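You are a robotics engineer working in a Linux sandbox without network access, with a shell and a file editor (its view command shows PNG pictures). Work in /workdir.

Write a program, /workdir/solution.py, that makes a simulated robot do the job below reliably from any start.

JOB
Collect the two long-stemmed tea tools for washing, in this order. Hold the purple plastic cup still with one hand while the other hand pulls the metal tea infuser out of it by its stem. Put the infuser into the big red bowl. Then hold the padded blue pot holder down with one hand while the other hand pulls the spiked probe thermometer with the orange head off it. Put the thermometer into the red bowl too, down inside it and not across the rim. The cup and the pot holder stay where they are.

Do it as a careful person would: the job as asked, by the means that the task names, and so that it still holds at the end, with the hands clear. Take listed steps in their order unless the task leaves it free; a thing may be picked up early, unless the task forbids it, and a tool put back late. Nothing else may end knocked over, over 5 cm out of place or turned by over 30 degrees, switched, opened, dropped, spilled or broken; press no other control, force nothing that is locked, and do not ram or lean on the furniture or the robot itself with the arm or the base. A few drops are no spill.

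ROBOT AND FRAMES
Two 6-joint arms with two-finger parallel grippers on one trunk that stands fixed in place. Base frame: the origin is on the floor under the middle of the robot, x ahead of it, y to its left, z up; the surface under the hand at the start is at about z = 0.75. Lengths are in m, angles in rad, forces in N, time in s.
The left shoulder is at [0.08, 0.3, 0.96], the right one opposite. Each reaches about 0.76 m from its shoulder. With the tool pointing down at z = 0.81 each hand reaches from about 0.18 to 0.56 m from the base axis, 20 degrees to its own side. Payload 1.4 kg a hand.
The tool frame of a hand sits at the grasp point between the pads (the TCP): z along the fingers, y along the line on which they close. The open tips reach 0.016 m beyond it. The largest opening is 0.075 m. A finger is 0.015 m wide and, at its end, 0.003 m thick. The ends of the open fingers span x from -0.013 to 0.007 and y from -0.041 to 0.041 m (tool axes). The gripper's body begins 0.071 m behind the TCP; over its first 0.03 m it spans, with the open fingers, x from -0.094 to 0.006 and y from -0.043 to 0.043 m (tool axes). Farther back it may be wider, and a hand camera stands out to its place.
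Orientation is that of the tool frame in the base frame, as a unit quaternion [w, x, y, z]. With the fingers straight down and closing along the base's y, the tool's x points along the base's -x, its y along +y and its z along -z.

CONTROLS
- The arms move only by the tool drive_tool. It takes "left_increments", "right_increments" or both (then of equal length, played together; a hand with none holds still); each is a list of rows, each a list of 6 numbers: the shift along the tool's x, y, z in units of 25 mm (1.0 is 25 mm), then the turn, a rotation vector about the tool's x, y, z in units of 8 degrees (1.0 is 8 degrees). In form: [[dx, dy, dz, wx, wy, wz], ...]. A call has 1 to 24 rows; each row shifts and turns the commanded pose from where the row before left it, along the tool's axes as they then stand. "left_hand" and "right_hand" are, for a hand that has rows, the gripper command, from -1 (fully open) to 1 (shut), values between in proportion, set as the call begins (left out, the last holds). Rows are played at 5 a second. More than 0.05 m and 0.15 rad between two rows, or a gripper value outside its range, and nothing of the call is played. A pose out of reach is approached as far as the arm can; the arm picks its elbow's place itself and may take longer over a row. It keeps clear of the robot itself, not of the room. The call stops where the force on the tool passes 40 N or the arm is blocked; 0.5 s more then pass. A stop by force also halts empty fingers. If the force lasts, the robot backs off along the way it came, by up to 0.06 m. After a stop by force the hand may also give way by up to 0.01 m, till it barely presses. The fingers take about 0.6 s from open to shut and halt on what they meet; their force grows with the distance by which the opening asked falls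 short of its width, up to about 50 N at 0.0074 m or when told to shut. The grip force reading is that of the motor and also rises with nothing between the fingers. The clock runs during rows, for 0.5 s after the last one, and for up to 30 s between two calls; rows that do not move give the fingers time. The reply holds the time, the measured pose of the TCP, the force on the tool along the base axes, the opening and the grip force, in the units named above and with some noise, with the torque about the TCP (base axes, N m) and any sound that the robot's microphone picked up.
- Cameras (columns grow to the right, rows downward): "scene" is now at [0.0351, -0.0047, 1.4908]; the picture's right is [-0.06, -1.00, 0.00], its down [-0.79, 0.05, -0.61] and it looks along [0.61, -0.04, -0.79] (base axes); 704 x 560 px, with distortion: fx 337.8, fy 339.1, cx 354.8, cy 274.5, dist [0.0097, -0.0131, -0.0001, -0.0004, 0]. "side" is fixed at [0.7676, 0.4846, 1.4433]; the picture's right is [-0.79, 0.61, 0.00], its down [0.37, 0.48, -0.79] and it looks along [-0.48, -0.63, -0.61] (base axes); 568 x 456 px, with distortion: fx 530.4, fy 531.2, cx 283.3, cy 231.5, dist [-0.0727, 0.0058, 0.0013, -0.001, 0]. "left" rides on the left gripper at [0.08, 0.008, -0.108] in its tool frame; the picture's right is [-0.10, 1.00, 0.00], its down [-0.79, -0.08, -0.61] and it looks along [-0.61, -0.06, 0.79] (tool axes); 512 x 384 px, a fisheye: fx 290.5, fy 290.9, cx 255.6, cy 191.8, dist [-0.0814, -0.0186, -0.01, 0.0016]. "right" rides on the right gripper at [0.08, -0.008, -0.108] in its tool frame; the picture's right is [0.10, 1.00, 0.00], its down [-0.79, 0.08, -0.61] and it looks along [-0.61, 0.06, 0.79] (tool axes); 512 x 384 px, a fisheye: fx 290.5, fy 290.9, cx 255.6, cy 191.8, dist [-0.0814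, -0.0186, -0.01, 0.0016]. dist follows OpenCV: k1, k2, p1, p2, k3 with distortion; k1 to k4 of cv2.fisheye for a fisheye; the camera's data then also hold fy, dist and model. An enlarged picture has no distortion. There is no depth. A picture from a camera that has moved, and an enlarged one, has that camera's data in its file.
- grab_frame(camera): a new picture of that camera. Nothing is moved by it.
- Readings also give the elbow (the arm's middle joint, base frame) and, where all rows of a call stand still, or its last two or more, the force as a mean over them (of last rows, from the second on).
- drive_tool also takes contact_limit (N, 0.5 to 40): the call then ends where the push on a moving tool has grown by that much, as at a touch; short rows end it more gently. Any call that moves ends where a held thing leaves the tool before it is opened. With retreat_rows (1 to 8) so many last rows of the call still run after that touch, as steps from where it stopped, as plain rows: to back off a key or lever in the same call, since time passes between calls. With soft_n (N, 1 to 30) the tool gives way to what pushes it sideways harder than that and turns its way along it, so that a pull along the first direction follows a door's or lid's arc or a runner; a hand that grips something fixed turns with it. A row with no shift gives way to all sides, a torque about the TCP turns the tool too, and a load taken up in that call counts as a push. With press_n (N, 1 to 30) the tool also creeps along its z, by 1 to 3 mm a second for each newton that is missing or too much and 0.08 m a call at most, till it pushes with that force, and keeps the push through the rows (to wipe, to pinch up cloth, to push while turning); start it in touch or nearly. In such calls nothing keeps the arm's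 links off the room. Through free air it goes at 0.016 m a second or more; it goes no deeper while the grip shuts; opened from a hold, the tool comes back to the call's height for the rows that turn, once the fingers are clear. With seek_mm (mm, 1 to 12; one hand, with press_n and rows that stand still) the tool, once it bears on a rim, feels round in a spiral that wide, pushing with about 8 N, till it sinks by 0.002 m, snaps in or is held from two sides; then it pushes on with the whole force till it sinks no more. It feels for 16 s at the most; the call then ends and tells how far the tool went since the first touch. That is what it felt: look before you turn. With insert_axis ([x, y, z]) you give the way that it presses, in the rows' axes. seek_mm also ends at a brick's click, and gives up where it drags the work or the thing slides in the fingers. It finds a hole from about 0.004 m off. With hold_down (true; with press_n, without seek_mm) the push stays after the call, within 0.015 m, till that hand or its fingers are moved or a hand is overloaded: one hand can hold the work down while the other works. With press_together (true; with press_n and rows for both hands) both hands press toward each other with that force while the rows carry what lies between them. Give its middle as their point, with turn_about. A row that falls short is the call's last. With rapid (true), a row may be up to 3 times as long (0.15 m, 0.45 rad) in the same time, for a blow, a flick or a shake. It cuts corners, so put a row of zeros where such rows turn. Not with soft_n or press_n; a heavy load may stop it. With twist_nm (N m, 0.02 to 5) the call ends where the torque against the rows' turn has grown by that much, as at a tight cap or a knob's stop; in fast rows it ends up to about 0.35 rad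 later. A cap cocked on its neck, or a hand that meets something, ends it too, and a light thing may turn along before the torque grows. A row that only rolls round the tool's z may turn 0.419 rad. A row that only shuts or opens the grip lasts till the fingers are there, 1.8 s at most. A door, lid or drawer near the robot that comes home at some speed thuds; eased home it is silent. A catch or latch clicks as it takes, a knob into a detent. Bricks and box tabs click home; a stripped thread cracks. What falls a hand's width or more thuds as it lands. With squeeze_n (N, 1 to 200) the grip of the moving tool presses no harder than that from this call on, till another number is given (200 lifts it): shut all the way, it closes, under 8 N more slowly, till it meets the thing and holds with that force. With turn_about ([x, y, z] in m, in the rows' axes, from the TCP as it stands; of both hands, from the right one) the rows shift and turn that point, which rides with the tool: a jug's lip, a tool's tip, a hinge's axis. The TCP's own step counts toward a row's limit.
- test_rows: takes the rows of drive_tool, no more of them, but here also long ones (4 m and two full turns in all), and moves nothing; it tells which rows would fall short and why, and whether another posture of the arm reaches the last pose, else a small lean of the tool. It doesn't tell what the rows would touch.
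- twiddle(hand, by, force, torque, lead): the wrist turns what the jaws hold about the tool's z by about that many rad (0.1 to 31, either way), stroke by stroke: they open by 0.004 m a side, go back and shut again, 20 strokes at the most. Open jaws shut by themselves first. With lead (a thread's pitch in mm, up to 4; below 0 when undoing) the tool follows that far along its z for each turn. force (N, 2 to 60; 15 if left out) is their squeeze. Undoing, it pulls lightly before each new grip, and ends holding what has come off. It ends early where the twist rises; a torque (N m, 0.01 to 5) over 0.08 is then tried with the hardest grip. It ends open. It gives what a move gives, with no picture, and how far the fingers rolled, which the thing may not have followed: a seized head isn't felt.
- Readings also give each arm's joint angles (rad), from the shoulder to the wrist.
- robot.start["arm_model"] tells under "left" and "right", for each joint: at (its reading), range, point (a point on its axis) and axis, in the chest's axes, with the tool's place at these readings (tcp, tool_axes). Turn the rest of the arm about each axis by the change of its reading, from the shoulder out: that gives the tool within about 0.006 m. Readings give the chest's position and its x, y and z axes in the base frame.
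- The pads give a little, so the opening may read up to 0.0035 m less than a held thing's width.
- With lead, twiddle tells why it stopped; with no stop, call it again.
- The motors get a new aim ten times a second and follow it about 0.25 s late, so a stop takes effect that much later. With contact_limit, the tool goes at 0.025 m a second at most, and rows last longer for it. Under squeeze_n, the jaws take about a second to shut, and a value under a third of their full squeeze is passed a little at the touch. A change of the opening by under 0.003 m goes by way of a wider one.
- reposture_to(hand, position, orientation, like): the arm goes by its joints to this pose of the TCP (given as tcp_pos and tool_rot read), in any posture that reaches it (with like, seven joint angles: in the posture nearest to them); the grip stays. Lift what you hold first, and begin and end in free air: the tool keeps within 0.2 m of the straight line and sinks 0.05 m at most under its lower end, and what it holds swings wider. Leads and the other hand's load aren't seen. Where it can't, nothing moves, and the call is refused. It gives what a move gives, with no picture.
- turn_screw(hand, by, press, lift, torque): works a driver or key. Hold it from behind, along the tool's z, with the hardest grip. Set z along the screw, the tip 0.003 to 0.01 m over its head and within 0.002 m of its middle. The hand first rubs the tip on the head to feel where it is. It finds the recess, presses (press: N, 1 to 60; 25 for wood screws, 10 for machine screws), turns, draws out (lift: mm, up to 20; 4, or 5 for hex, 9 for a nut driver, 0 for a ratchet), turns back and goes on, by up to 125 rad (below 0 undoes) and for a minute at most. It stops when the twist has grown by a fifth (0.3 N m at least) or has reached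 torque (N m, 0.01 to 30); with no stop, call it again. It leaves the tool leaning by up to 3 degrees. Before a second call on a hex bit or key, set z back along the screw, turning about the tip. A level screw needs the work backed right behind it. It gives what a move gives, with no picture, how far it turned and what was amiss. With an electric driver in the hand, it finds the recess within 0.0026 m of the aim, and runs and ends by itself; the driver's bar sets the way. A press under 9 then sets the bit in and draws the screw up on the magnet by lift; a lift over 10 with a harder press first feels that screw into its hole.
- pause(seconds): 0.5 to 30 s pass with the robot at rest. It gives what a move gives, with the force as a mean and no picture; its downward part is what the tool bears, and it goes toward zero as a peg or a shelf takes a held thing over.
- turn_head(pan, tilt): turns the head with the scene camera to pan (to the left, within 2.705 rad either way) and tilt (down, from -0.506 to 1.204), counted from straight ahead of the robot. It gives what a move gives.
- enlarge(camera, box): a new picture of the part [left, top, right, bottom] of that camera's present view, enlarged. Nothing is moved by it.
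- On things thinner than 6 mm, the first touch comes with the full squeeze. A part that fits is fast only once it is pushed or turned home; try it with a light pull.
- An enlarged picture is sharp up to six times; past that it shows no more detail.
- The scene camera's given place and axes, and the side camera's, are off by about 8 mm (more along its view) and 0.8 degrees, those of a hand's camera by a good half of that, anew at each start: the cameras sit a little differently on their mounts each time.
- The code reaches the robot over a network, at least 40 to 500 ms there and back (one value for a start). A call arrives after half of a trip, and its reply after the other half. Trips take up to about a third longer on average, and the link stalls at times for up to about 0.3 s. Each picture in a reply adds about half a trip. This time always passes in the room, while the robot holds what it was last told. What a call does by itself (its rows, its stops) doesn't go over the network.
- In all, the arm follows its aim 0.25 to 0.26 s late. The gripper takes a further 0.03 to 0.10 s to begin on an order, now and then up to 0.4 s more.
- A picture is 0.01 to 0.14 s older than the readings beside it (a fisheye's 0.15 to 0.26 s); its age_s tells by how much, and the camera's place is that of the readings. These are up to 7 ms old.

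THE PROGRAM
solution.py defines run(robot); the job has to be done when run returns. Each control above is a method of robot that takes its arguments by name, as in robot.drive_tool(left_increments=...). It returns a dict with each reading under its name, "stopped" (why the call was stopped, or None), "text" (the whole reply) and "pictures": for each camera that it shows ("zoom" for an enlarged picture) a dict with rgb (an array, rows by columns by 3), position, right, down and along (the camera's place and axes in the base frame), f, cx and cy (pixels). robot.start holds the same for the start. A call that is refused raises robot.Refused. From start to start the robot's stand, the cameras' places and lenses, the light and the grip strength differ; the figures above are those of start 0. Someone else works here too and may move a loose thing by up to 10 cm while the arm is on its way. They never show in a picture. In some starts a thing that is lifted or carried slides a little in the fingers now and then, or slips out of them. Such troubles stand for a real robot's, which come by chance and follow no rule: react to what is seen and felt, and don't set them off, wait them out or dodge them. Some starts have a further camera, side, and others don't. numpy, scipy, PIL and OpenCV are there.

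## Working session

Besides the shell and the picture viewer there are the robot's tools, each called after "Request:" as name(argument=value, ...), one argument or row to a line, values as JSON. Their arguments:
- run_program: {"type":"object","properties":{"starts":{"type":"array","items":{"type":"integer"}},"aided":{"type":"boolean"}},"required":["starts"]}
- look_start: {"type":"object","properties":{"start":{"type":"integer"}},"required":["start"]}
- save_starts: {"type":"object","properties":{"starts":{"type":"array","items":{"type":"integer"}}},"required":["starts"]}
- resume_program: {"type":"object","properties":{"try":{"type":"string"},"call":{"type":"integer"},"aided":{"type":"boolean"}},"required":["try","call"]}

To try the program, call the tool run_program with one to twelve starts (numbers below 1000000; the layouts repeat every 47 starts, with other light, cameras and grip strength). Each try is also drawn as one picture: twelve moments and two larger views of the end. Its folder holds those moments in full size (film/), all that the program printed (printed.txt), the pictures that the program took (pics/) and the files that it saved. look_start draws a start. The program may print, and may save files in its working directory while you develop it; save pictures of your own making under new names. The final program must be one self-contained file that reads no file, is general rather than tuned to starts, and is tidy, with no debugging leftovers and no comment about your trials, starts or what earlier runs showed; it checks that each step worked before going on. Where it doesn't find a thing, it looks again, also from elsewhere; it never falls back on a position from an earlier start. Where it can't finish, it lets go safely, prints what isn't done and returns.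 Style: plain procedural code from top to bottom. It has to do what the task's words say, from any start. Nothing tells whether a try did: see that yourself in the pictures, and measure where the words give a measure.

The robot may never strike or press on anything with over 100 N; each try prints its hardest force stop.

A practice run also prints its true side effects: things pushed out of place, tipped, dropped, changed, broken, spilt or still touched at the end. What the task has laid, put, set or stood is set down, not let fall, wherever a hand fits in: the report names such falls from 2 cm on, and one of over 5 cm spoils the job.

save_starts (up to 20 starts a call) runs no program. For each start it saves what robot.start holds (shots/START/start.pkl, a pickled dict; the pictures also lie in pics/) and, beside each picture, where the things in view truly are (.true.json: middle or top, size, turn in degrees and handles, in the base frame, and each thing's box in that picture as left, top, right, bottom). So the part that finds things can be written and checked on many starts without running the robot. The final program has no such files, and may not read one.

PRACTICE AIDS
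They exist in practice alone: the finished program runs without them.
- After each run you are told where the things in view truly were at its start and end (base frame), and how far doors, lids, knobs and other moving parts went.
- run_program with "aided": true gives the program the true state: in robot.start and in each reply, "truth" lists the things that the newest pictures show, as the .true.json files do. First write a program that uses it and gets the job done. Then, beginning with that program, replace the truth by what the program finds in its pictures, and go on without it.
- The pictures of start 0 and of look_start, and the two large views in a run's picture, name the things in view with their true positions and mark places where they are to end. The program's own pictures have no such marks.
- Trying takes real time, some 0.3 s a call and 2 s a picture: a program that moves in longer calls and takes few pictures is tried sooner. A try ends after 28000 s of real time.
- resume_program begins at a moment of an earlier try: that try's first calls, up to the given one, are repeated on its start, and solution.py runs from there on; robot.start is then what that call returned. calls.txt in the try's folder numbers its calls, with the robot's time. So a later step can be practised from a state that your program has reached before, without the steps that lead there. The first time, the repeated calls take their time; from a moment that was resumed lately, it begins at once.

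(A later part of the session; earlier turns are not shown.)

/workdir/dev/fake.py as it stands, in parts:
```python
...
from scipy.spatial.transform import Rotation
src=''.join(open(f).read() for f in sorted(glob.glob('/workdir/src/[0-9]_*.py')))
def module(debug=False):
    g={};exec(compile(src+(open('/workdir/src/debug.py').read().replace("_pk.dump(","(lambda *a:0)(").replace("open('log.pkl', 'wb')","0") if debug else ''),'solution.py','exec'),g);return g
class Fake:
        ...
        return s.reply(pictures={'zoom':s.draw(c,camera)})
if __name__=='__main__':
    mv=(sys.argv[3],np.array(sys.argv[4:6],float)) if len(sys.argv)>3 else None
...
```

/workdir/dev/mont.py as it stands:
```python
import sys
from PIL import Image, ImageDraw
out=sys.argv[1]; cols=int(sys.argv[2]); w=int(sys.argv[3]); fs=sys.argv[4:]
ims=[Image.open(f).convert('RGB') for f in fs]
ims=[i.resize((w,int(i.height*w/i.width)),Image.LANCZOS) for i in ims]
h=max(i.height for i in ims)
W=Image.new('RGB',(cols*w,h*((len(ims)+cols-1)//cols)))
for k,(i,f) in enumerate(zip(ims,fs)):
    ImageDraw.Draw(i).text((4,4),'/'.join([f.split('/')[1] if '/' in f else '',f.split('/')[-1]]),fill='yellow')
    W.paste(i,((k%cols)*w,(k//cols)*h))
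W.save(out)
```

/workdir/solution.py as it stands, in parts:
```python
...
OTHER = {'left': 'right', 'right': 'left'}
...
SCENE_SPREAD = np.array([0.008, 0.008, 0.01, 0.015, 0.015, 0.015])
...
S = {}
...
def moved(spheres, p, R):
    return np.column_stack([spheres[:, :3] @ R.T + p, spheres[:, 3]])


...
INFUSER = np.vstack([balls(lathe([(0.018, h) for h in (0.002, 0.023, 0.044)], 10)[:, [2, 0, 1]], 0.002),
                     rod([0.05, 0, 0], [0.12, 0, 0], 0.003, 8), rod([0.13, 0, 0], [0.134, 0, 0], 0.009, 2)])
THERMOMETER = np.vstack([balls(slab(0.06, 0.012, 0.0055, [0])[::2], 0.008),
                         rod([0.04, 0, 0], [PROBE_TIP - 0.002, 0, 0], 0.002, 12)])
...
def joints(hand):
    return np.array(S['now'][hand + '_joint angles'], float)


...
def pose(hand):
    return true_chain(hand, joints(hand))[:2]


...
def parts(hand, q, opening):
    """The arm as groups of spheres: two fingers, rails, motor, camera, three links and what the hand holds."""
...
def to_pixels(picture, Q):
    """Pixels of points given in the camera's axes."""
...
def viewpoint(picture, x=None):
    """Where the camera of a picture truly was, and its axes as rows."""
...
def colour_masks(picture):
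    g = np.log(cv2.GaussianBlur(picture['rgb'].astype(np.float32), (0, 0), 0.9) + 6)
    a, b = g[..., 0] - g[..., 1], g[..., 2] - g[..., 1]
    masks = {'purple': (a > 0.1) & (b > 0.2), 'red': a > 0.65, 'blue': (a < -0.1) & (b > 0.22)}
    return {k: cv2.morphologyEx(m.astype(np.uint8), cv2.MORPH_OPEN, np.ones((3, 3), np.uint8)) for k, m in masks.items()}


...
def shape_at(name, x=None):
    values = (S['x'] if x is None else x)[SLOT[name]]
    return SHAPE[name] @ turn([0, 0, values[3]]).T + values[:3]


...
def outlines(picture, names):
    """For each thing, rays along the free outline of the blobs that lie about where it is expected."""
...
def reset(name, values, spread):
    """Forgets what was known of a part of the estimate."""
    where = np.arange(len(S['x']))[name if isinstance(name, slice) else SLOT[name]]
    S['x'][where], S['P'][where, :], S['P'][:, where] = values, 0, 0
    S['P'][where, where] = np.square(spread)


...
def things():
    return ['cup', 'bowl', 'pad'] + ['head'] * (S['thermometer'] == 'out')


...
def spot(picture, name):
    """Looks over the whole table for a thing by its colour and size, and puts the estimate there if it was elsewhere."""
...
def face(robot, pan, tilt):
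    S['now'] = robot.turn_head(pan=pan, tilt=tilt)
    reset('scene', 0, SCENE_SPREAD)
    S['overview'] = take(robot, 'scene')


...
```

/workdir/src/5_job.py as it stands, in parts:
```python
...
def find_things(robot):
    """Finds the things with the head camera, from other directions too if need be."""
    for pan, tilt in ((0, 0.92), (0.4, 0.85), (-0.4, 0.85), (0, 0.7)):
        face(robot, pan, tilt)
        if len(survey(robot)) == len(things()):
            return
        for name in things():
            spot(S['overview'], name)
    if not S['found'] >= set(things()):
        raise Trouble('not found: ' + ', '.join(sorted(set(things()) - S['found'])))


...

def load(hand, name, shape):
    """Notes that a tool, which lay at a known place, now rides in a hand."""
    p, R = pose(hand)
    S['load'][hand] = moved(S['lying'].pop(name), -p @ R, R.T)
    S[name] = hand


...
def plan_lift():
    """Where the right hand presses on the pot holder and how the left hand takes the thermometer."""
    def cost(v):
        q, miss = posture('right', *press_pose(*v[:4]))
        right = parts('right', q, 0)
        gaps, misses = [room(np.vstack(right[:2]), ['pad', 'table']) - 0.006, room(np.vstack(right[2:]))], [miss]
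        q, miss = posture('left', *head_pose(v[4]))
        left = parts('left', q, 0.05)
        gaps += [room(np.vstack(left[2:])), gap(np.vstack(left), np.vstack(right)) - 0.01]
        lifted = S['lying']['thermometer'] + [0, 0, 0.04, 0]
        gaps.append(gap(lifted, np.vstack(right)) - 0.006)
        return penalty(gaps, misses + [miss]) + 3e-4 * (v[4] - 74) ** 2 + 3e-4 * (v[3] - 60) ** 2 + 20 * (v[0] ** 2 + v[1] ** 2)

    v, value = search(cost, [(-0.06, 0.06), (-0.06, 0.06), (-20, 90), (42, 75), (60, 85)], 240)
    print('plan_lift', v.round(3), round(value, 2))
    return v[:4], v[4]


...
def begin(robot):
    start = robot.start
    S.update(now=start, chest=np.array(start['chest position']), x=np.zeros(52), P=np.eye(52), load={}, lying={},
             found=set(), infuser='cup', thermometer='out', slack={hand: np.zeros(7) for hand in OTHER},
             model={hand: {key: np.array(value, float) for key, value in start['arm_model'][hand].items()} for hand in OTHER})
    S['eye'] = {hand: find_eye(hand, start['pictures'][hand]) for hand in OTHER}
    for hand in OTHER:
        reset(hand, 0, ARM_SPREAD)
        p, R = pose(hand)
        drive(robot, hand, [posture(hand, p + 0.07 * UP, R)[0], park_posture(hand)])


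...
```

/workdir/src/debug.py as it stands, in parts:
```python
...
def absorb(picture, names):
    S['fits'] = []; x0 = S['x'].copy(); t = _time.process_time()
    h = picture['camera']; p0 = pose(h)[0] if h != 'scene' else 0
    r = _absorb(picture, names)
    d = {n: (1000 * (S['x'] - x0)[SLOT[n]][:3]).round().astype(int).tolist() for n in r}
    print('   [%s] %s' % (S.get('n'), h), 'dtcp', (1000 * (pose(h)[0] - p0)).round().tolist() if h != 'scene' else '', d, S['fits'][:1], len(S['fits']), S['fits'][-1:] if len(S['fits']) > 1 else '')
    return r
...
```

View /workdir/runs/007_start1/film.png

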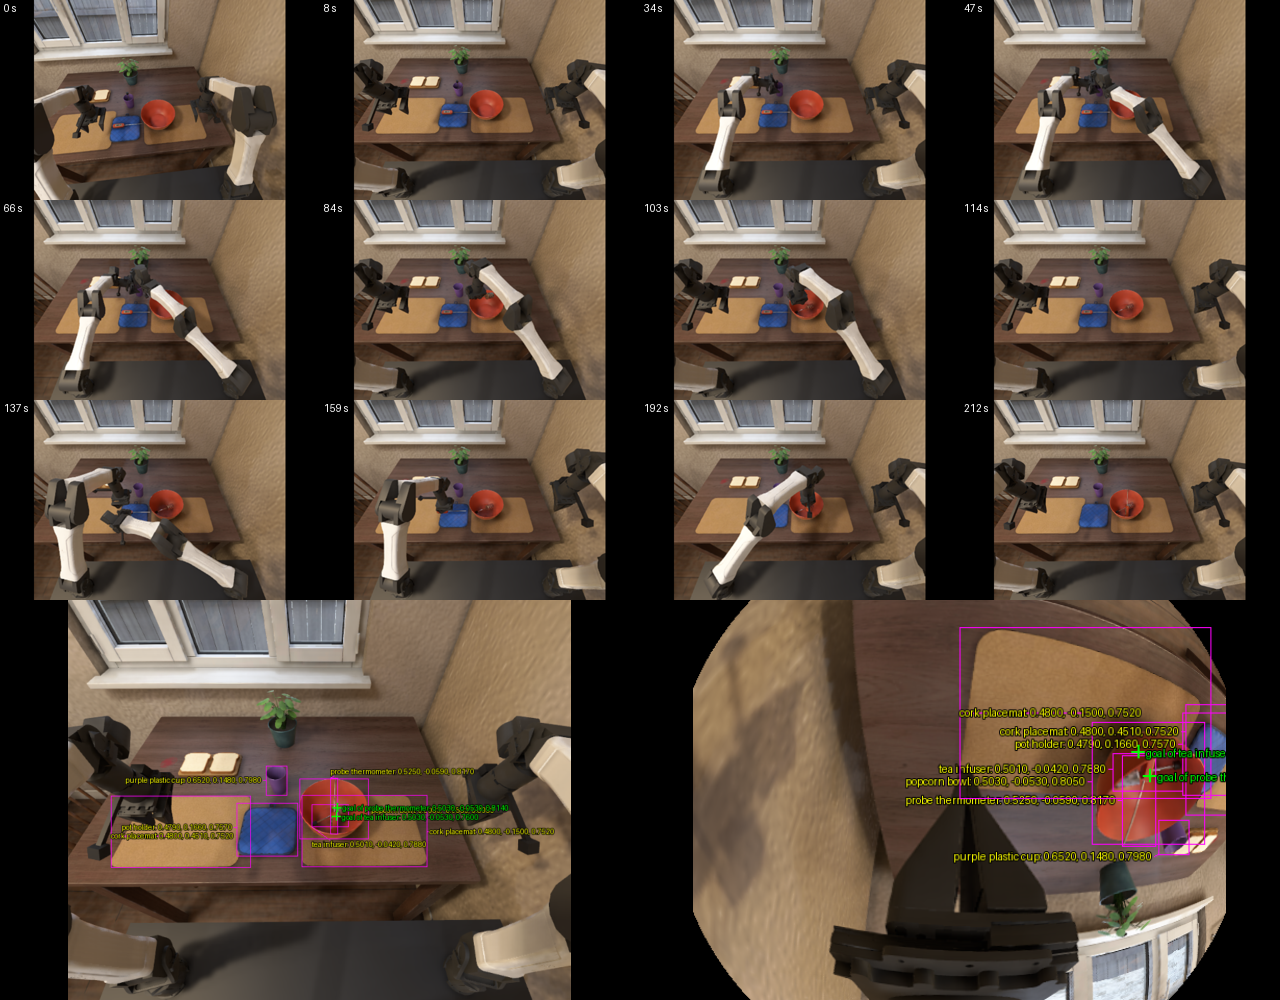

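```bash
cd /workdir && cat runs/007_start1/printed.txt | cut -c1-260 | head -120; ls runs/007_start1/pics | grep png | tr '\n' ' '
```

```text
   [5] scene dtcp  {'cup': [3, -10, 0], 'bowl': [-12, -1, 0], 'pad': [46, -3, 0], 'head': [7, -3, -1]} [(45, {'cup': 0.5, 'bowl': 1.0, 'pad': 0.2, 'head': 0.6})] 1 
plan_pull [-77.62   24.179   0.062  32.872   5.425] 1.24
   [8] left dtcp [-4.0, 6.0, 1.0] {'cup': [6, -11, 0], 'bowl': [4, -9, 0], 'head': [7, -9, 0]} [(18, {'cup': 0.4, 'bowl': 0.5, 'head': 0.4})] 1 
   [10] left dtcp [-1.0, 2.0, -1.0] {'cup': [1, 0, 0], 'bowl': [0, 0, 0]} [(25, {'cup': 0.5, 'bowl': 0.9})] 1 
plan_pull [-76.52   22.178   0.066  29.009   9.903] 1.28
   [11] straight left [0.649 0.19  0.816] err [ 2.4 -1.4  6.7] [-0.  -0.9 -0.2] room 0.016 gap 0.507
   [12] left dtcp [-0.0, -0.0, -1.0] {'cup': [-1, -1, 0], 'bowl': [-1, -1, 0]} [(16, {'cup': 0.5, 'bowl': 0.5})] 1 
   [14] straight left [0.655 0.165 0.816] err [ 1.   0.8 -0. ] [-0.1 -0.3  0.1] room 0.009 gap 0.506
cup width 0.0655
   [16] left dtcp [-0.0, -2.0, 0.0] {'cup': [1, 2, 0], 'bowl': [0, 0, 0]} [(24, {'cup': 0.4, 'bowl': 0.5})] 1 
   [19] right dtcp [-4.0, -6.0, -7.0] {'cup': [0, 0, 0], 'bowl': [1, 0, 0], 'head': [1, 1, 0]} [(39, {'cup': 0.8, 'bowl': 0.6, 'head': 1.0})] 1 
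   [21] right dtcp [-2.0, 3.0, -2.0] {'cup': [-2, -2, 0], 'bowl': [-3, -1, 0]} [(15, {'cup': 0.7, 'bowl': 0.4})] 1 
   [23] right dtcp [0.0, -1.0, -4.0] {'cup': [0, 1, 0]} [(12, {'cup': 0.4})] 1 
   [24] straight right [0.651 0.151 0.863] err [ 7.4  8.1 53.2] [ 5.9 -6.2  0. ] room 0.030 gap 0.010
   [25] right dtcp [0.0, -0.0, 2.0] {'cup': [6, 10, -2]} [(27, {'cup': 0.4})] 2 [(5, {'cup': 0.4})]
   [28] straight right [0.658 0.161 0.861] err [ -1.   -3.8 -11.9] [-2.1  2.2 -0.2] room 0.013 gap -0.001
stem width 0.005
   [32] straight right [0.656 0.159 0.961] err [ -5.1  -0.9 -52.4] [-2.7  3.6  0.4] room 0.012 gap 0.011
   [35] straight left [0.642 0.211 0.824] err [-0.5 -2.5 -5.4] [0.6 0.4 0.3] room 0.014 gap 0.031
lay [119.501  20.72   -0.001  -1.827] 0.07
   [39] right dtcp [-1.0, 1.0, 2.0] {'cup': [-20, -8, 0], 'bowl': [1, 2, 0]} [(30, {'cup': 0.8, 'bowl': 0.5})] 1 
   [40] scene dtcp  {'cup': [5, -2, 1], 'bowl': [3, 2, -1], 'pad': [0, 2, 0], 'head': [0, 2, 0]} [(64, {'cup': 0.5, 'bowl': 1.6, 'pad': 0.3, 'head': 0.2})] 5 [(62, {'cup': 0.5, 'bowl': 1.6, 'pad': 0.3, 'head': 0.4})]
lay [119.501  20.72   -0.001  -1.827] 0.07
   [42] right dtcp [1.0, -1.0, -1.0] {'cup': [-1, 0, 1], 'bowl': [-1, 0, 0]} [(17, {'cup': 0.6, 'bowl': 0.5})] 1 
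   [43] straight right [ 0.484 -0.018  0.857] err [-17.6 -13.2   6.2] [-2.4  3.3 -0.4] room 0.030 gap 0.275
   [44] right dtcp [1.0, 1.0, 1.0] {'cup': [0, -1, 0], 'bowl': [-1, 0, 0]} [(23, {'cup': 0.3, 'bowl': 0.9})] 1 
   [46] straight right [ 0.483 -0.018  0.822] err [-0.8 -1.2 -1.7] [-0.1 -0.1  0.1] room 0.030 gap 0.282
   [50] straight right [ 0.482 -0.02   0.89 ] err [ 0.1 -0.4  0. ] [ 0.1 -0.4 -0. ] room 0.030 gap 0.271
   [53] scene dtcp  {'cup': [1, 0, 0], 'bowl': [0, 0, 0], 'pad': [0, 0, 0], 'head': [0, 0, 0]} [(49, {'cup': 0.6, 'bowl': 1.5, 'pad': 0.2, 'head': 0.8})] 5 [(48, {'cup': 0.7, 'bowl': 1.5, 'pad': 0.2, 'head': 0.9})]
plan_lift [-0.06   0.012 -2.646 42.    85.   ] 0.38
   [57] right dtcp [-2.0, -0.0, -1.0] {'cup': [1, 1, -1], 'bowl': [0, -1, 0], 'head': [0, 0, 0]} [(80, {'cup': 1.2, 'bowl': 0.6, 'head': 1.1})] 4 [(77, {'cup': 1.1, 'bowl': 0.6, 'head': 1.4})]
   [58] scene dtcp  {'cup': [1, 0, 0], 'bowl': [0, 0, 0], 'pad': [0, 0, 0]} [(39, {'cup': 0.7, 'bowl': 1.3, 'pad': 0.1})] 1 
   [59] straight right [0.397 0.188 0.785] err [ 1.6  1.8 -2.4] [ 0.5 -0.5 -0.3] room 0.025 gap 0.079
t: 128.5
left_tcp_pos: [0.3439, 0.3719, 1.0006]
left_tool_rot: [0.139, 0.014, 0.99, 0.0]
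left_ft_force: [2.1, -0.6, -0.6]
left_mean force: [2.16, 0.39, 0.7]
left_ft_torque: [-0.01, -0.05, 0.0]
left_gripper_width: 0.075
left_grip_force: 0.0
left_joint angles: [-0.25, -0.007, 0.0, 1.738, 1.14, 1.497, -0.267]
left_elbow: [0.0781, 0.3039, 1.224]
right_tcp_pos: [0.4067, 0.205, 0.7853]
right_tool_rot: [0.427, 0.041, 0.903, 0.035]
right_ft_force: [-4.6, -5.7, 4.5]
right_mean force: [-2.95, -4.94, 3.77]
right_still pressing with: 5
right_ft_torque: [0.0, 0.05, 0.02]
right_gripper_width: 0.0003
right_grip_force: 0.1
right_joint angles: [1.112, 1.248, 0.0, 0.785, 0.581, 2.32, 0.991]
right_elbow: [0.18, -0.058, 1.0438]
right joints allow a turn about the tool's z of: [1.047, -0.524]
chest position: [0.0001, -0.0001, 0.9601]
chest axes: [[1.0, 0.0, 0.0], [0.0, 1.0, 0.0], [0.0, 0.0, 1.0]]
head pan, tilt: [0.0, 0.918] [ 0.0083935   0.01128791 -0.00080539]
   [63] left dtcp [2.0, 1.0, 1.0] {'cup': [-2, 0, 0], 'bowl': [0, 0, 0], 'head': [0, -1, 0]} [(19, {'cup': 0.4, 'bowl': 0.5, 'head': 0.3})] 1 
   [65] left dtcp [-1.0, 1.0, -0.0] {'cup': [0, 0, 0], 'bowl': [0, 0, 0], 'head': [0, 0, 0]} [(18, {'cup': 0.5, 'bowl': 0.6, 'head': 0.3})] 1 
   [66] straight left [0.476 0.223 0.78 ] err [-2.3  0.7 -1.5] [0.6 0.4 0.3] room 0.030 gap 0.012
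   [67] left dtcp [-1.0, 0.0, -1.0] {'cup': [0, 0, 0], 'head': [0, -1, 0]} [(9, {'cup': 0.5, 'head': 0.4})] 1 
head width 0.0274
   [69] left dtcp [1.0, 0.0, 1.0] {'cup': [0, 0, 0], 'head': [0, 0, 0]} [(8, {'cup': 0.4, 'head': 0.3})] 1 
   [70] straight left [0.475 0.254 0.818] err [ -7.2  -1.7 -11.1] [0.2 2.2 0.5] room 0.030 gap 0.007
t: 150.2
left_tcp_pos: [0.4723, 0.2438, 0.8061]
left_tool_rot: [0.011, 0.714, 0.699, -0.038]
left_ft_force: [3.3, -0.9, -4.2]
left_ft_torque: [0.04, -0.06, 0.05]
left_gripper_width: 0.0274
left_grip_force: 30.3
left_joint angles: [0.209, 0.747, 0.0, 1.494, 0.923, 1.496, -1.384]
left_elbow: [0.2548, 0.2592, 1.1541]
right_tcp_pos: [0.4121, 0.2122, 0.7839]
right_tool_rot: [0.442, 0.05, 0.895, 0.045]
right_ft_force: [-0.7, -0.7, 6.1]
right_still pressing with: 5
right_ft_torque: [-0.14, 0.03, 0.04]
right_gripper_width: 0.0003
right_grip_force: 0.1
right_joint angles: [1.114, 1.271, 0.0, 0.764, 0.541, 2.342, 0.99]
right_elbow: [0.1799, -0.0558, 1.0382]
left joints allow a turn about the tool's z of: [0.524, -3.491]
chest position: [-0.0, -0.0001, 0.9601]
chest axes: [[1.0, 0.0, 0.0001], [0.0, 1.0, 0.0], [-0.0001, 0.0, 1.0]]
head pan, tilt: [0.0, 0.918]
   [72] straight right [0.387 0.205 0.825] err [ -6.1 -19.3 -42.6] [-5.8  4.   0.3] room 0.024 gap 0.028
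lay [ 8.373 12.    -0.004 -3.049] 0.13
   [76] left dtcp [-2.0, -0.0, -2.0] {'cup': [0, -1, 0], 'bowl': [0, 0, 0]} [(39, {'cup': 0.5, 'bowl': 1.0})] 3 [(32, {'cup': 0.4, 'bowl': 0.9})]
   [77] straight left [ 0.441 -0.058  0.851] err [ 0.6 -1.3  0.5] [-0.4 -0.6  0.1] room 0.030 gap 0.220
   [78] left dtcp [0.0, -1.0, 1.0] {'cup': [0, 0, 0]} [(54, {'cup': 0.4, 'bowl': 2.3})] 4 [(6, {'cup': 0.3})]
   [79] scene dtcp  {'cup': [1, -1, 0], 'bowl': [0, -1, 0], 'pad': [-1, -2, 0]} [(51, {'cup': 0.5, 'bowl': 1.9, 'pad': 0.6})] 4 [(45, {'cup': 0.5, 'bowl': 1.9, 'pad': 0.1})]
lay [ 3.322 12.    -0.006 -5.97 ] 0.14
   [81] left dtcp [-2.0, -2.0, -2.0] {'cup': [0, 0, 0], 'bowl': [0, 0, 0]} [(35, {'cup': 0.6, 'bowl': 1.0})] 3 [(25, {'cup': 0.5, 'bowl': 0.7})]
   [82] straight left [ 0.441 -0.056  0.852] err [-0.  -0.2 -3.5] [ 0.3  0.3 -0.2] room 0.030 gap 0.233
   [83] left dtcp [1.0, 1.0, 2.0] {'cup': [0, 0, 0]} [(45, {'cup': 0.5, 'bowl': 2.0})] 4 [(7, {'cup': 0.5})]
   [84] scene dtcp  {'cup': [0, 0, 0], 'bowl': [0, -1, 0], 'pad': [0, -1, 0]} [(51, {'cup': 0.6, 'bowl': 1.4, 'pad': 0.3})] 4 [(49, {'cup': 0.6, 'bowl': 1.4, 'pad': 0.1})]
lay [ 1.226 12.632 -0.004 -3.71 ] 0.14
   [86] left dtcp [0.0, 1.0, -2.0] {'cup': [0, 0, 0], 'bowl': [0, 0, 0]} [(29, {'cup': 0.7, 'bowl': 0.8})] 1 
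   [87] straight left [ 0.442 -0.054  0.852] err [-1.7  1.5 -6.3] [ 0.6  0.7 -0.3] room 0.030 gap 0.228
   [88] left dtcp [-1.0, -0.0, 2.0] {'cup': [0, 0, 0]} [(46, {'cup': 0.6, 'bowl': 2.2})] 4 [(10, {'cup': 0.6})]
   [89] scene dtcp  {'cup': [0, 0, 0], 'bowl': [0, 0, 0], 'pad': [0, -1, 0]} [(55, {'cup': 0.7, 'bowl': 1.3, 'pad': 0.2})] 4 [(55, {'cup': 0.7, 'bowl': 1.3, 'pad': 0.1})]
lay [ 7.424 12.192 -0.004 -4.261] 0.13
   [91] left dtcp [1.0, 1.0, -2.0] {'cup': [0, 0, 0], 'bowl': [0, 0, 0]} [(38, {'cup': 0.6, 'bowl': 1.1})] 3 [(32, {'cup': 0.6, 'bowl': 0.8})]
   [92] straight left [ 0.441 -0.06   0.852] err [ 3.2 -4.   7. ] [-0.7 -0.7  0.3] room 0.030 gap 0.219
   [93] left dtcp [-1.0, -0.0, 1.0] {'cup': [0, 0, 0], 'bowl': [0, 0, 0]} [(48, {'cup': 0.7, 'bowl': 1.7})] 3 [(47, {'cup': 0.7, 'bowl': 1.8})]
   [96] straight left [ 0.441 -0.06   0.817] err [1.8 0.1 7.5] [-0.4 -0.4  0.2] room 0.030 gap 0.229
   [100] straight left [ 0.441 -0.058  0.87 ] err [-2.3  0.6 -5.8] [ 0.2  0.2 -0.3] room 0.030 gap 0.219
cpu 38.212736709 est {'cup': [0.649, 0.1514, 0.7484, -0.0082], 'bowl': [0.4971, -0.049, 0.7537, 0.5722], 'pad': [0.4613, 0.1688, 0.751, 0.0128], 'head': [0.4752, 0.2164, 0.7615, 4.711]}
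000_left.png 000_right.png 000_scene.png 000_side.png 005_scene.png 006_zoom.png 010_left.png 012_left.png 015_left.png 020_left.png 024_right.png 026_right.png 029_right.png 031_right.png 038_right.png 042_right.png 050_right.png 051_zoom.png 054_right.png 056_right.png 060_right.png 062_right.png 065_right.png 068_zoom.png 074_right.png 075_zoom.png 082_left.png 084_left.png 086_left.png 089_left.png 091_left.png 098_left.png 100_left.png 101_zoom.png 103_left.png 106_left.png 107_zoom.png 109_left.png 111_left.png 112_zoom.png 115_left.png 117_left.png 121_left.png 124_left.png 126_left.png 128_zoom.png 
```

```bash
cd /workdir && cat > dev/show.py <<'EOF'
import pickle,sys,numpy as np
np.set_printoptions(suppress=True,linewidth=200,precision=3)
st,log=pickle.load(open(f'runs/{sys.argv[1]}/log.pkl','rb'))
h=sys.argv[2]
for i in range(int(sys.argv[3]),int(sys.argv[4])+1):
    n,k,r=log[i-1]
    rows=k.get(h+'_increments')
    print(i,n,{a:(b if 'incr' not in a else len(b)) for a,b in k.items()},'sum',np.sum(rows,0) if rows else '')
    if n=='drive_tool':
        print('      t',r['t'],r[h+'_tcp_pos'],r[h+'_joint angles'],'F',r[h+'_ft_force'],r[h+'_gripper_width'],[l for l in r['text'].split('\n') if not l.startswith(('left','right','chest','head','t:'))])
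EOF
python3 dev/show.py 007_start1 right 17 46; cat runs/007_start1/calls.txt | sed -n 20,45p
```

```text
17 drive_tool {'right_increments': 3, 'right_hand': 0.2533333333333333} sum [0. 0. 0. 0. 0. 0.]
      t 36.6 [0.3391, -0.3691, 0.998] [-0.243, -0.01, 0.0, 1.751, 1.148, 1.508, -0.236] F [1.8, -0.1, 0.4] 0.0281 []
18 drive_tool {'right_increments': 19} sum [-9.043 15.874  4.399 -1.558 -3.194 -3.092]
      t 41.2 [0.4776, 0.0537, 0.9813] [0.733, 0.641, 0.0, 1.08, 0.737, 1.717, 0.175] F [-8.7, -8.4, -4.4] 0.0281 []
19 grab_frame {'camera': 'right'} sum 
20 drive_tool {'right_increments': 6} sum [-2.249  0.004  4.276 -0.109 -2.751  0.08 ]
      t 43.7 [0.5794, 0.1138, 0.9534] [0.707, 0.883, 0.0, 1.011, 0.18, 1.737, 0.108] F [-5.5, -3.9, -0.2] 0.0281 []
21 grab_frame {'camera': 'right'} sum 
22 drive_tool {'right_increments': 8} sum [ 0.097 -0.209  3.054 -0.039 -2.544 -0.147]
      t 46.7 [0.6583, 0.1538, 0.9357] [0.684, 1.237, 0.0, 0.74, -0.302, 1.737, 0.024] F [2.4, 1.4, 2.7] 0.0281 []
23 grab_frame {'camera': 'right'} sum 
24 drive_tool {'right_increments': 13} sum [ 2.894  0.216  0.106 -0.07   0.364 -0.002]
      t 50.5 [0.6608, 0.1598, 0.9339] [0.686, 1.276, 0.0, 0.785, -0.503, 1.733, 0.038] F [-5.2, -5.5, 8.6] 0.0281 []
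25 grab_frame {'camera': 'right'} sum 
26 drive_tool {'right_increments': 13} sum [ 2.058  0.067  0.247  0.081  0.954 -0.242]
      t 54.4 [0.6585, 0.1571, 0.8634] [0.689, 1.395, 0.0, 0.661, -0.325, 1.74, 0.016] F [-1.6, -2.4, 6.6] 0.0274 []
27 drive_tool {'right_increments': 4} sum [-0.529  0.161  0.128 -0.062 -0.181  0.111]
      t 56.0 [0.66, 0.1597, 0.864] [0.689, 1.422, 0.0, 0.6, -0.284, 1.738, 0.016] F [-8.5, -7.2, 7.5] 0.0274 []
28 drive_tool {'right_increments': 4} sum [-1.284  0.076 -0.005  0.016 -0.413  0.152]
      t 57.5 [0.6606, 0.1596, 0.8654] [0.689, 1.435, 0.0, 0.552, -0.229, 1.742, 0.024] F [-2.1, -2.3, 3.3] 0.0276 []
29 drive_tool {'squeeze_n': 40, 'right_increments': 7, 'right_hand': 1.0} sum [0. 0. 0. 0. 0. 0.]
      t 60.7 [0.6595, 0.1612, 0.863] [0.691, 1.435, 0.0, 0.565, -0.253, 1.744, 0.035] F [-4.8, -4.9, 1.8] 0.005 []
30 grab_frame {'camera': 'right'} sum 
31 drive_tool {'right_increments': 24} sum [-4.487 -0.126 -0.92  -0.018 -0.06  -0.035]
      t 66.1 [0.6525, 0.1571, 0.9012] [0.691, 1.47, 0.0, 0.232, 0.169, 1.738, 0.038] F [-0.5, -0.1, -5.3] 0.005 []
32 drive_tool {'right_increments': 1} sum [0. 0. 0. 0. 0. 0.]
      t 67.0 [0.6549, 0.1599, 0.9229] [0.693, 1.449, 0.0, 0.23, 0.147, 1.738, 0.038] F [0.1, -0.6, -3.2] 0.005 []
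33 grab_frame {'camera': 'right'} sum 
34 drive_tool {'left_increments': 3, 'left_hand': -1.0} sum 
      t 68.9 [0.6556, 0.1602, 0.9211] [0.693, 1.447, 0.0, 0.241, 0.134, 1.738, 0.038] F [0.2, 0.1, -2.8] 0.005 []
35 drive_tool {'left_increments': 10} sum 
      t 71.7 [0.6555, 0.1601, 0.9211] [0.693, 1.433, 0.0, 0.271, 0.12, 1.738, 0.038] F [0.0, 0.4, -2.9] 0.005 []
36 drive_tool {'left_increments': 17} sum 
      t 75.9 [0.6552, 0.1598, 0.9253] [0.693, 1.417, 0.0, 0.288, 0.117, 1.738, 0.038] F [-1.8, -0.7, -0.3] 0.005 []
37 drive_tool {'right_increments': 24} sum [ 1.725  3.122 -4.519 -6.763  3.962 -9.921]
      t 84.3 [0.4959, -0.0041, 0.9283] [0.63, 1.033, 0.0, 0.475, 1.447, 1.417, -1.415] F [9.3, 6.5, 0.6] 0.005 []
38 drive_tool {'right_increments': 2} sum [ 0.177  0.192  0.837 -0.304  0.024  0.019]
      t 85.4 [0.5028, 0.0003, 0.9191] [0.628, 1.072, 0.0, 0.44, 1.433, 1.414, -1.428] F [-8.6, -5.1, -2.4] 0.005 []
39 grab_frame {'camera': 'right'} sum 
40 enlarge {'camera': 'scene', 'box': [151, 209, 545, 403]} sum 
41 drive_tool {'right_increments': 2} sum [-0.01   0.301 -0.051 -0.209  0.16   0.011]
      t 90.3 [0.5035, 0.0022, 0.916] [0.632, 1.086, 0.0, 0.426, 1.433, 1.422, -1.428] F [0.2, -1.0, -3.2] 0.005 []
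42 grab_frame {'camera': 'right'} sum 
43 drive_tool {'right_increments': 7} sum [ 0.494  0.985  1.66  -0.585 -0.006 -0.053]
      t 93.0 [0.4693, -0.0253, 0.866] [0.627, 0.995, 0.0, 0.785, 1.342, 1.417, -1.445] F [-2.5, -0.1, -2.1] 0.005 []
44 grab_frame {'camera': 'right'} sum 
45 drive_tool {'right_increments': 13} sum [ 0.142 -0.597  1.805  0.436 -0.061 -0.041]
      t 96.8 [0.4856, -0.0124, 0.8332] [0.628, 1.004, 0.0, 0.904, 1.131, 1.415, -1.445] F [-0.7, -1.0, 0.9] 0.005 []
46 drive_tool {'right_increments': 3} sum [ 0.182  0.034  0.287 -0.046  0.066  0.045]
      t 98.1 [0.4854, -0.0146, 0.8238] [0.627, 1.011, 0.0, 0.929, 1.107, 1.419, -1.445] F [2.2, 2.2, 0.7] 0.005 []
20 43.7 s drive_tool
21 44.0 s grab_frame
22 46.7 s drive_tool
23 46.9 s grab_frame
24 50.5 s drive_tool
25 50.7 s grab_frame
26 54.4 s drive_tool
27 56.0 s drive_tool
28 57.5 s drive_tool
29 60.7 s drive_tool
30 60.9 s grab_frame
31 66.1 s drive_tool
32 67.0 s drive_tool
33 67.3 s grab_frame
34 68.9 s drive_tool
35 71.7 s drive_tool
36 75.9 s drive_tool
37 84.3 s drive_tool
38 85.4 s drive_tool
39 85.6 s grab_frame
40 86.0 s enlarge
41 90.3 s drive_tool
42 90.5 s grab_frame
43 93.0 s drive_tool
44 93.2 s grab_frame
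45 96.8 s drive_tool
```

```bash
cd /workdir/runs/007_start1 && python3 ../../dev/mont.py ../../dev/m.png 3 512 pics/020_left.png pics/024_right.png pics/026_right.png pics/029_right.png pics/031_right.png pics/038_right.png pics/042_right.png pics/050_right.png pics/056_right.png pics/060_right.png pics/062_right.png pics/065_right.png; ls film
```

```text
00_0s.png
01_8s.png
02_34s.png
03_47s.png
04_66s.png
05_84s.png
06_103s.png
07_114s.png
08_137s.png
09_159s.png
10_192s.png
11_212s.png
```

View /workdir/dev/m.png

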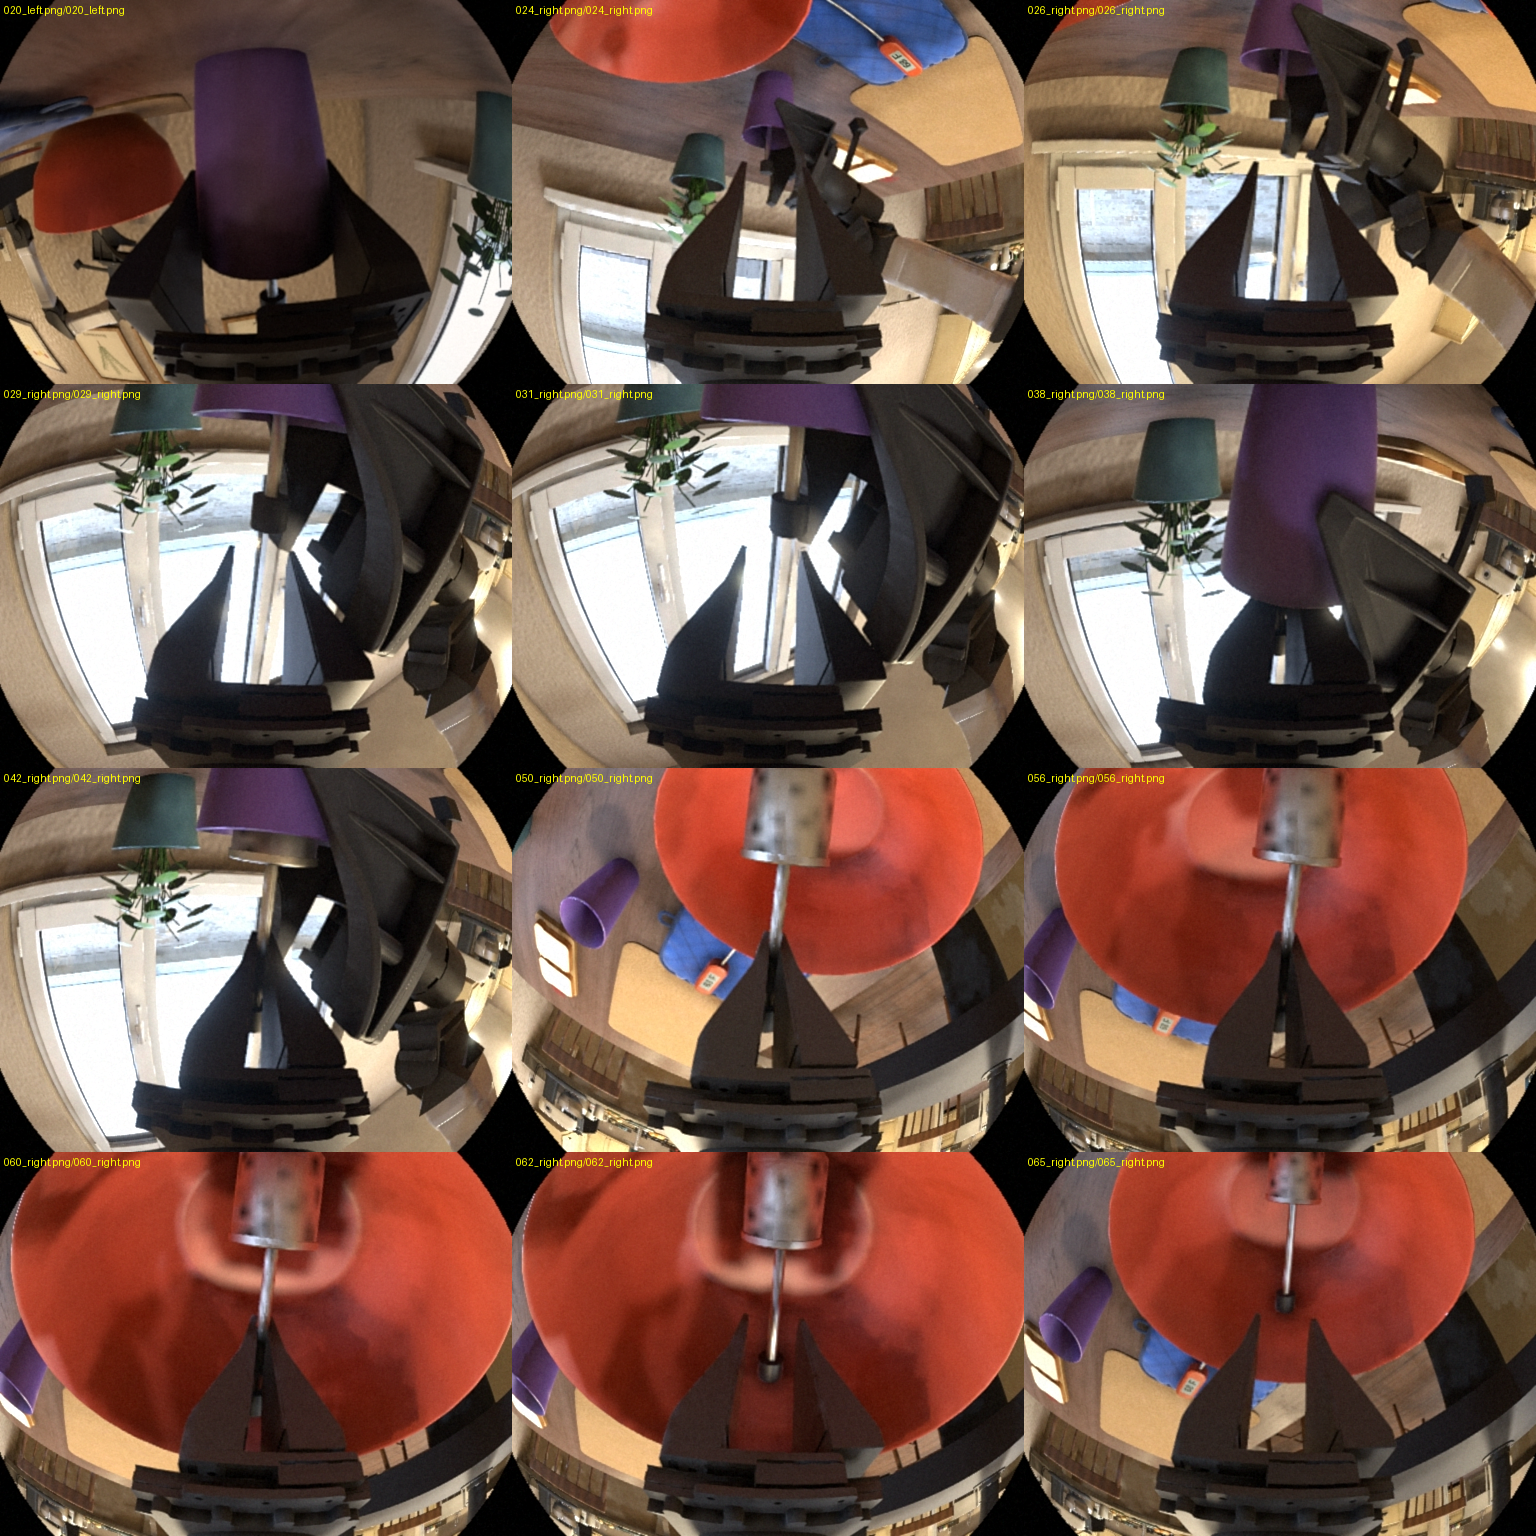

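```bash
cd /workdir && cat > dev/replay.py <<'EOF'
"""feeds a logged try to the estimator; overlays for chosen calls"""
import pickle,sys,glob,numpy as np,cv2
from PIL import Image
np.set_printoptions(suppress=True,linewidth=200,precision=3)
src=''.join(open(f).read() for f in sorted(glob.glob('/workdir/src/[0-9]_*.py')))+open('/workdir/src/debug.py').read()
exec(compile(src,'solution.py','exec'),globals())
def overlay(pic,k=2,arms=True):
    im=cv2.resize((255*(pic['rgb']/255.)**0.6).astype(np.uint8),None,fx=k,fy=k,interpolation=cv2.INTER_CUBIC)
    pos,ax=viewpoint(pic)
    def dots(P,c):
        Q=(P-pos)@ax.T;Q=Q[Q[:,2]>0.4*np.linalg.norm(Q,axis=1)]
        for u,v in (to_pixels(pic,Q)+0.5)*k-0.5:cv2.circle(im,(int(round(u)),int(round(v))),1,c,-1)
    for n in things():dots(shape_at(n),(0,255,0))
    for s in S['lying'].values():dots(s[:,:3],(255,255,255))
    if arms:
      for h in OTHER:
        g=parts(h,joints(h),S['now'][h+'_gripper_width'])
        for x,c in zip(g[:3]+[g[4]]+g[8:],[(255,255,0),(255,128,0),(0,255,255),(255,0,255),(255,255,255)]):
            if h!=pic['camera'] or arms>1:dots(x[:,:3],c)
    for n,r in outlines(pic,things()).items():
        for u,v in (to_pixels(pic,r)+0.5)*k-0.5:cv2.circle(im,(int(round(u)),int(round(v))),2,(255,0,0) if n=='cup' else (0,0,255),-1)
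    return im
def replay(run,upto=999,each=None):
    st,log=pickle.load(open(f'/workdir/runs/{run}/log.pkl','rb'))
    class R0: start=st
    d=globals()['drive'];globals()['drive']=lambda *a,**k:0
    begin(R0);globals()['drive']=d
    for i,(n,k,r) in enumerate(log[:upto],1):
        S['n']=i
        if 'left_tcp_pos' in r:S['now']=r
        if n=='turn_head':reset('scene',0,SCENE_SPREAD)
        if n=='drive_tool' and 'squeeze_n' in k and k.get('right_hand')==1 and S['infuser']=='cup' and r['right_gripper_width']>0.002:load('right','infuser',INFUSER)
        elif n=='drive_tool' and 'squeeze_n' in k and k.get('left_hand')==1 and 0.02<r['left_gripper_width']<0.035 and S['thermometer']=='out':load('left','thermometer',THERMOMETER)
        elif n=='drive_tool':
            for h in OTHER:
                if h in S['load'] and k.get(h+'_hand',1)<1:
                    nm='infuser' if S['infuser']==h else 'thermometer';S['lying'][nm]=moved(S['load'].pop(h),*pose(h));S[nm]='bowl'
        if n in('grab_frame','enlarge'):
            pic=dict(r['pictures']['zoom' if n=='enlarge' else k['camera']],camera=k['camera']);pic['colours']=colour_masks(pic)
            if k['camera']=='scene':
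                if n=='grab_frame':S['overview']=pic;continue
                for nm in things():spot(pic,nm)
                absorb(pic,things())
            else:absorb(pic,[x for x in things() if x!='pad'])
            if each:each(i,pic)
if __name__=='__main__':
    want=[int(a) for a in sys.argv[2:]];ims=[]
    replay(sys.argv[1],max(want),lambda i,pic:i in want and ims.append(overlay(pic)))
    H=max(i.shape[0] for i in ims);W=max(i.shape[1] for i in ims);c=2 if len(ims)>1 else 1
    M=np.zeros((H*((len(ims)+c-1)//c),W*c,3),np.uint8)
    for j,im in enumerate(ims):M[j//c*H:j//c*H+im.shape[0],j%c*W:j%c*W+im.shape[1]]=im
    Image.fromarray(M).save('/workdir/dev/m.png')
EOF
sed -i 's/^def load(hand, name, shape)/def load(hand, name, shape)/' src/5_job.py; python3 dev/replay.py 007_start1 19 21 25 30
```

```text
   [5] scene dtcp  {'cup': [3, -10, 0], 'bowl': [-12, -1, 0], 'pad': [46, -3, 0], 'head': [7, -3, -1]} [(45, {'cup': 0.5, 'bowl': 1.0, 'pad': 0.2, 'head': 0.6})] 1 
   [8] left dtcp [-4.0, 6.0, 1.0] {'cup': [6, -11, 0], 'bowl': [4, -9, 0], 'head': [7, -9, 0]} [(18, {'cup': 0.4, 'bowl': 0.5, 'head': 0.4})] 1 
   [10] left dtcp [-1.0, 2.0, -1.0] {'cup': [1, 0, 0], 'bowl': [0, 0, 0]} [(25, {'cup': 0.5, 'bowl': 0.9})] 1 
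   [12] left dtcp [-0.0, -0.0, -1.0] {'cup': [-1, -1, 0], 'bowl': [-1, -1, 0]} [(16, {'cup': 0.5, 'bowl': 0.5})] 1 
   [16] left dtcp [-1.0, -3.0, 1.0] {'cup': [1, 0, 0], 'bowl': [1, -1, 0]} [(28, {'cup': 0.5, 'bowl': 0.5})] 1 
   [19] right dtcp [-3.0, -6.0, -6.0] {'cup': [1, 1, 0], 'bowl': [2, 1, 0], 'head': [1, 2, 0]} [(38, {'cup': 0.6, 'bowl': 0.5, 'head': 1.0})] 1 
   [21] right dtcp [-1.0, 2.0, -2.0] {'cup': [-1, -2, 0], 'bowl': [-3, -1, 0]} [(14, {'cup': 0.6, 'bowl': 0.4})] 1 
   [23] right dtcp [0.0, -1.0, -3.0] {'cup': [0, 1, 0]} [(12, {'cup': 0.4})] 1 
   [25] right dtcp [-0.0, -0.0, 2.0] {'cup': [7, 11, -2]} [(27, {'cup': 0.4})] 2 [(3, {'cup': 0.3})]
   [30] right dtcp [0.0, -1.0, -1.0] {'cup': [-5, 1, 0]} [(7, {'cup': 0.5})] 1 
```

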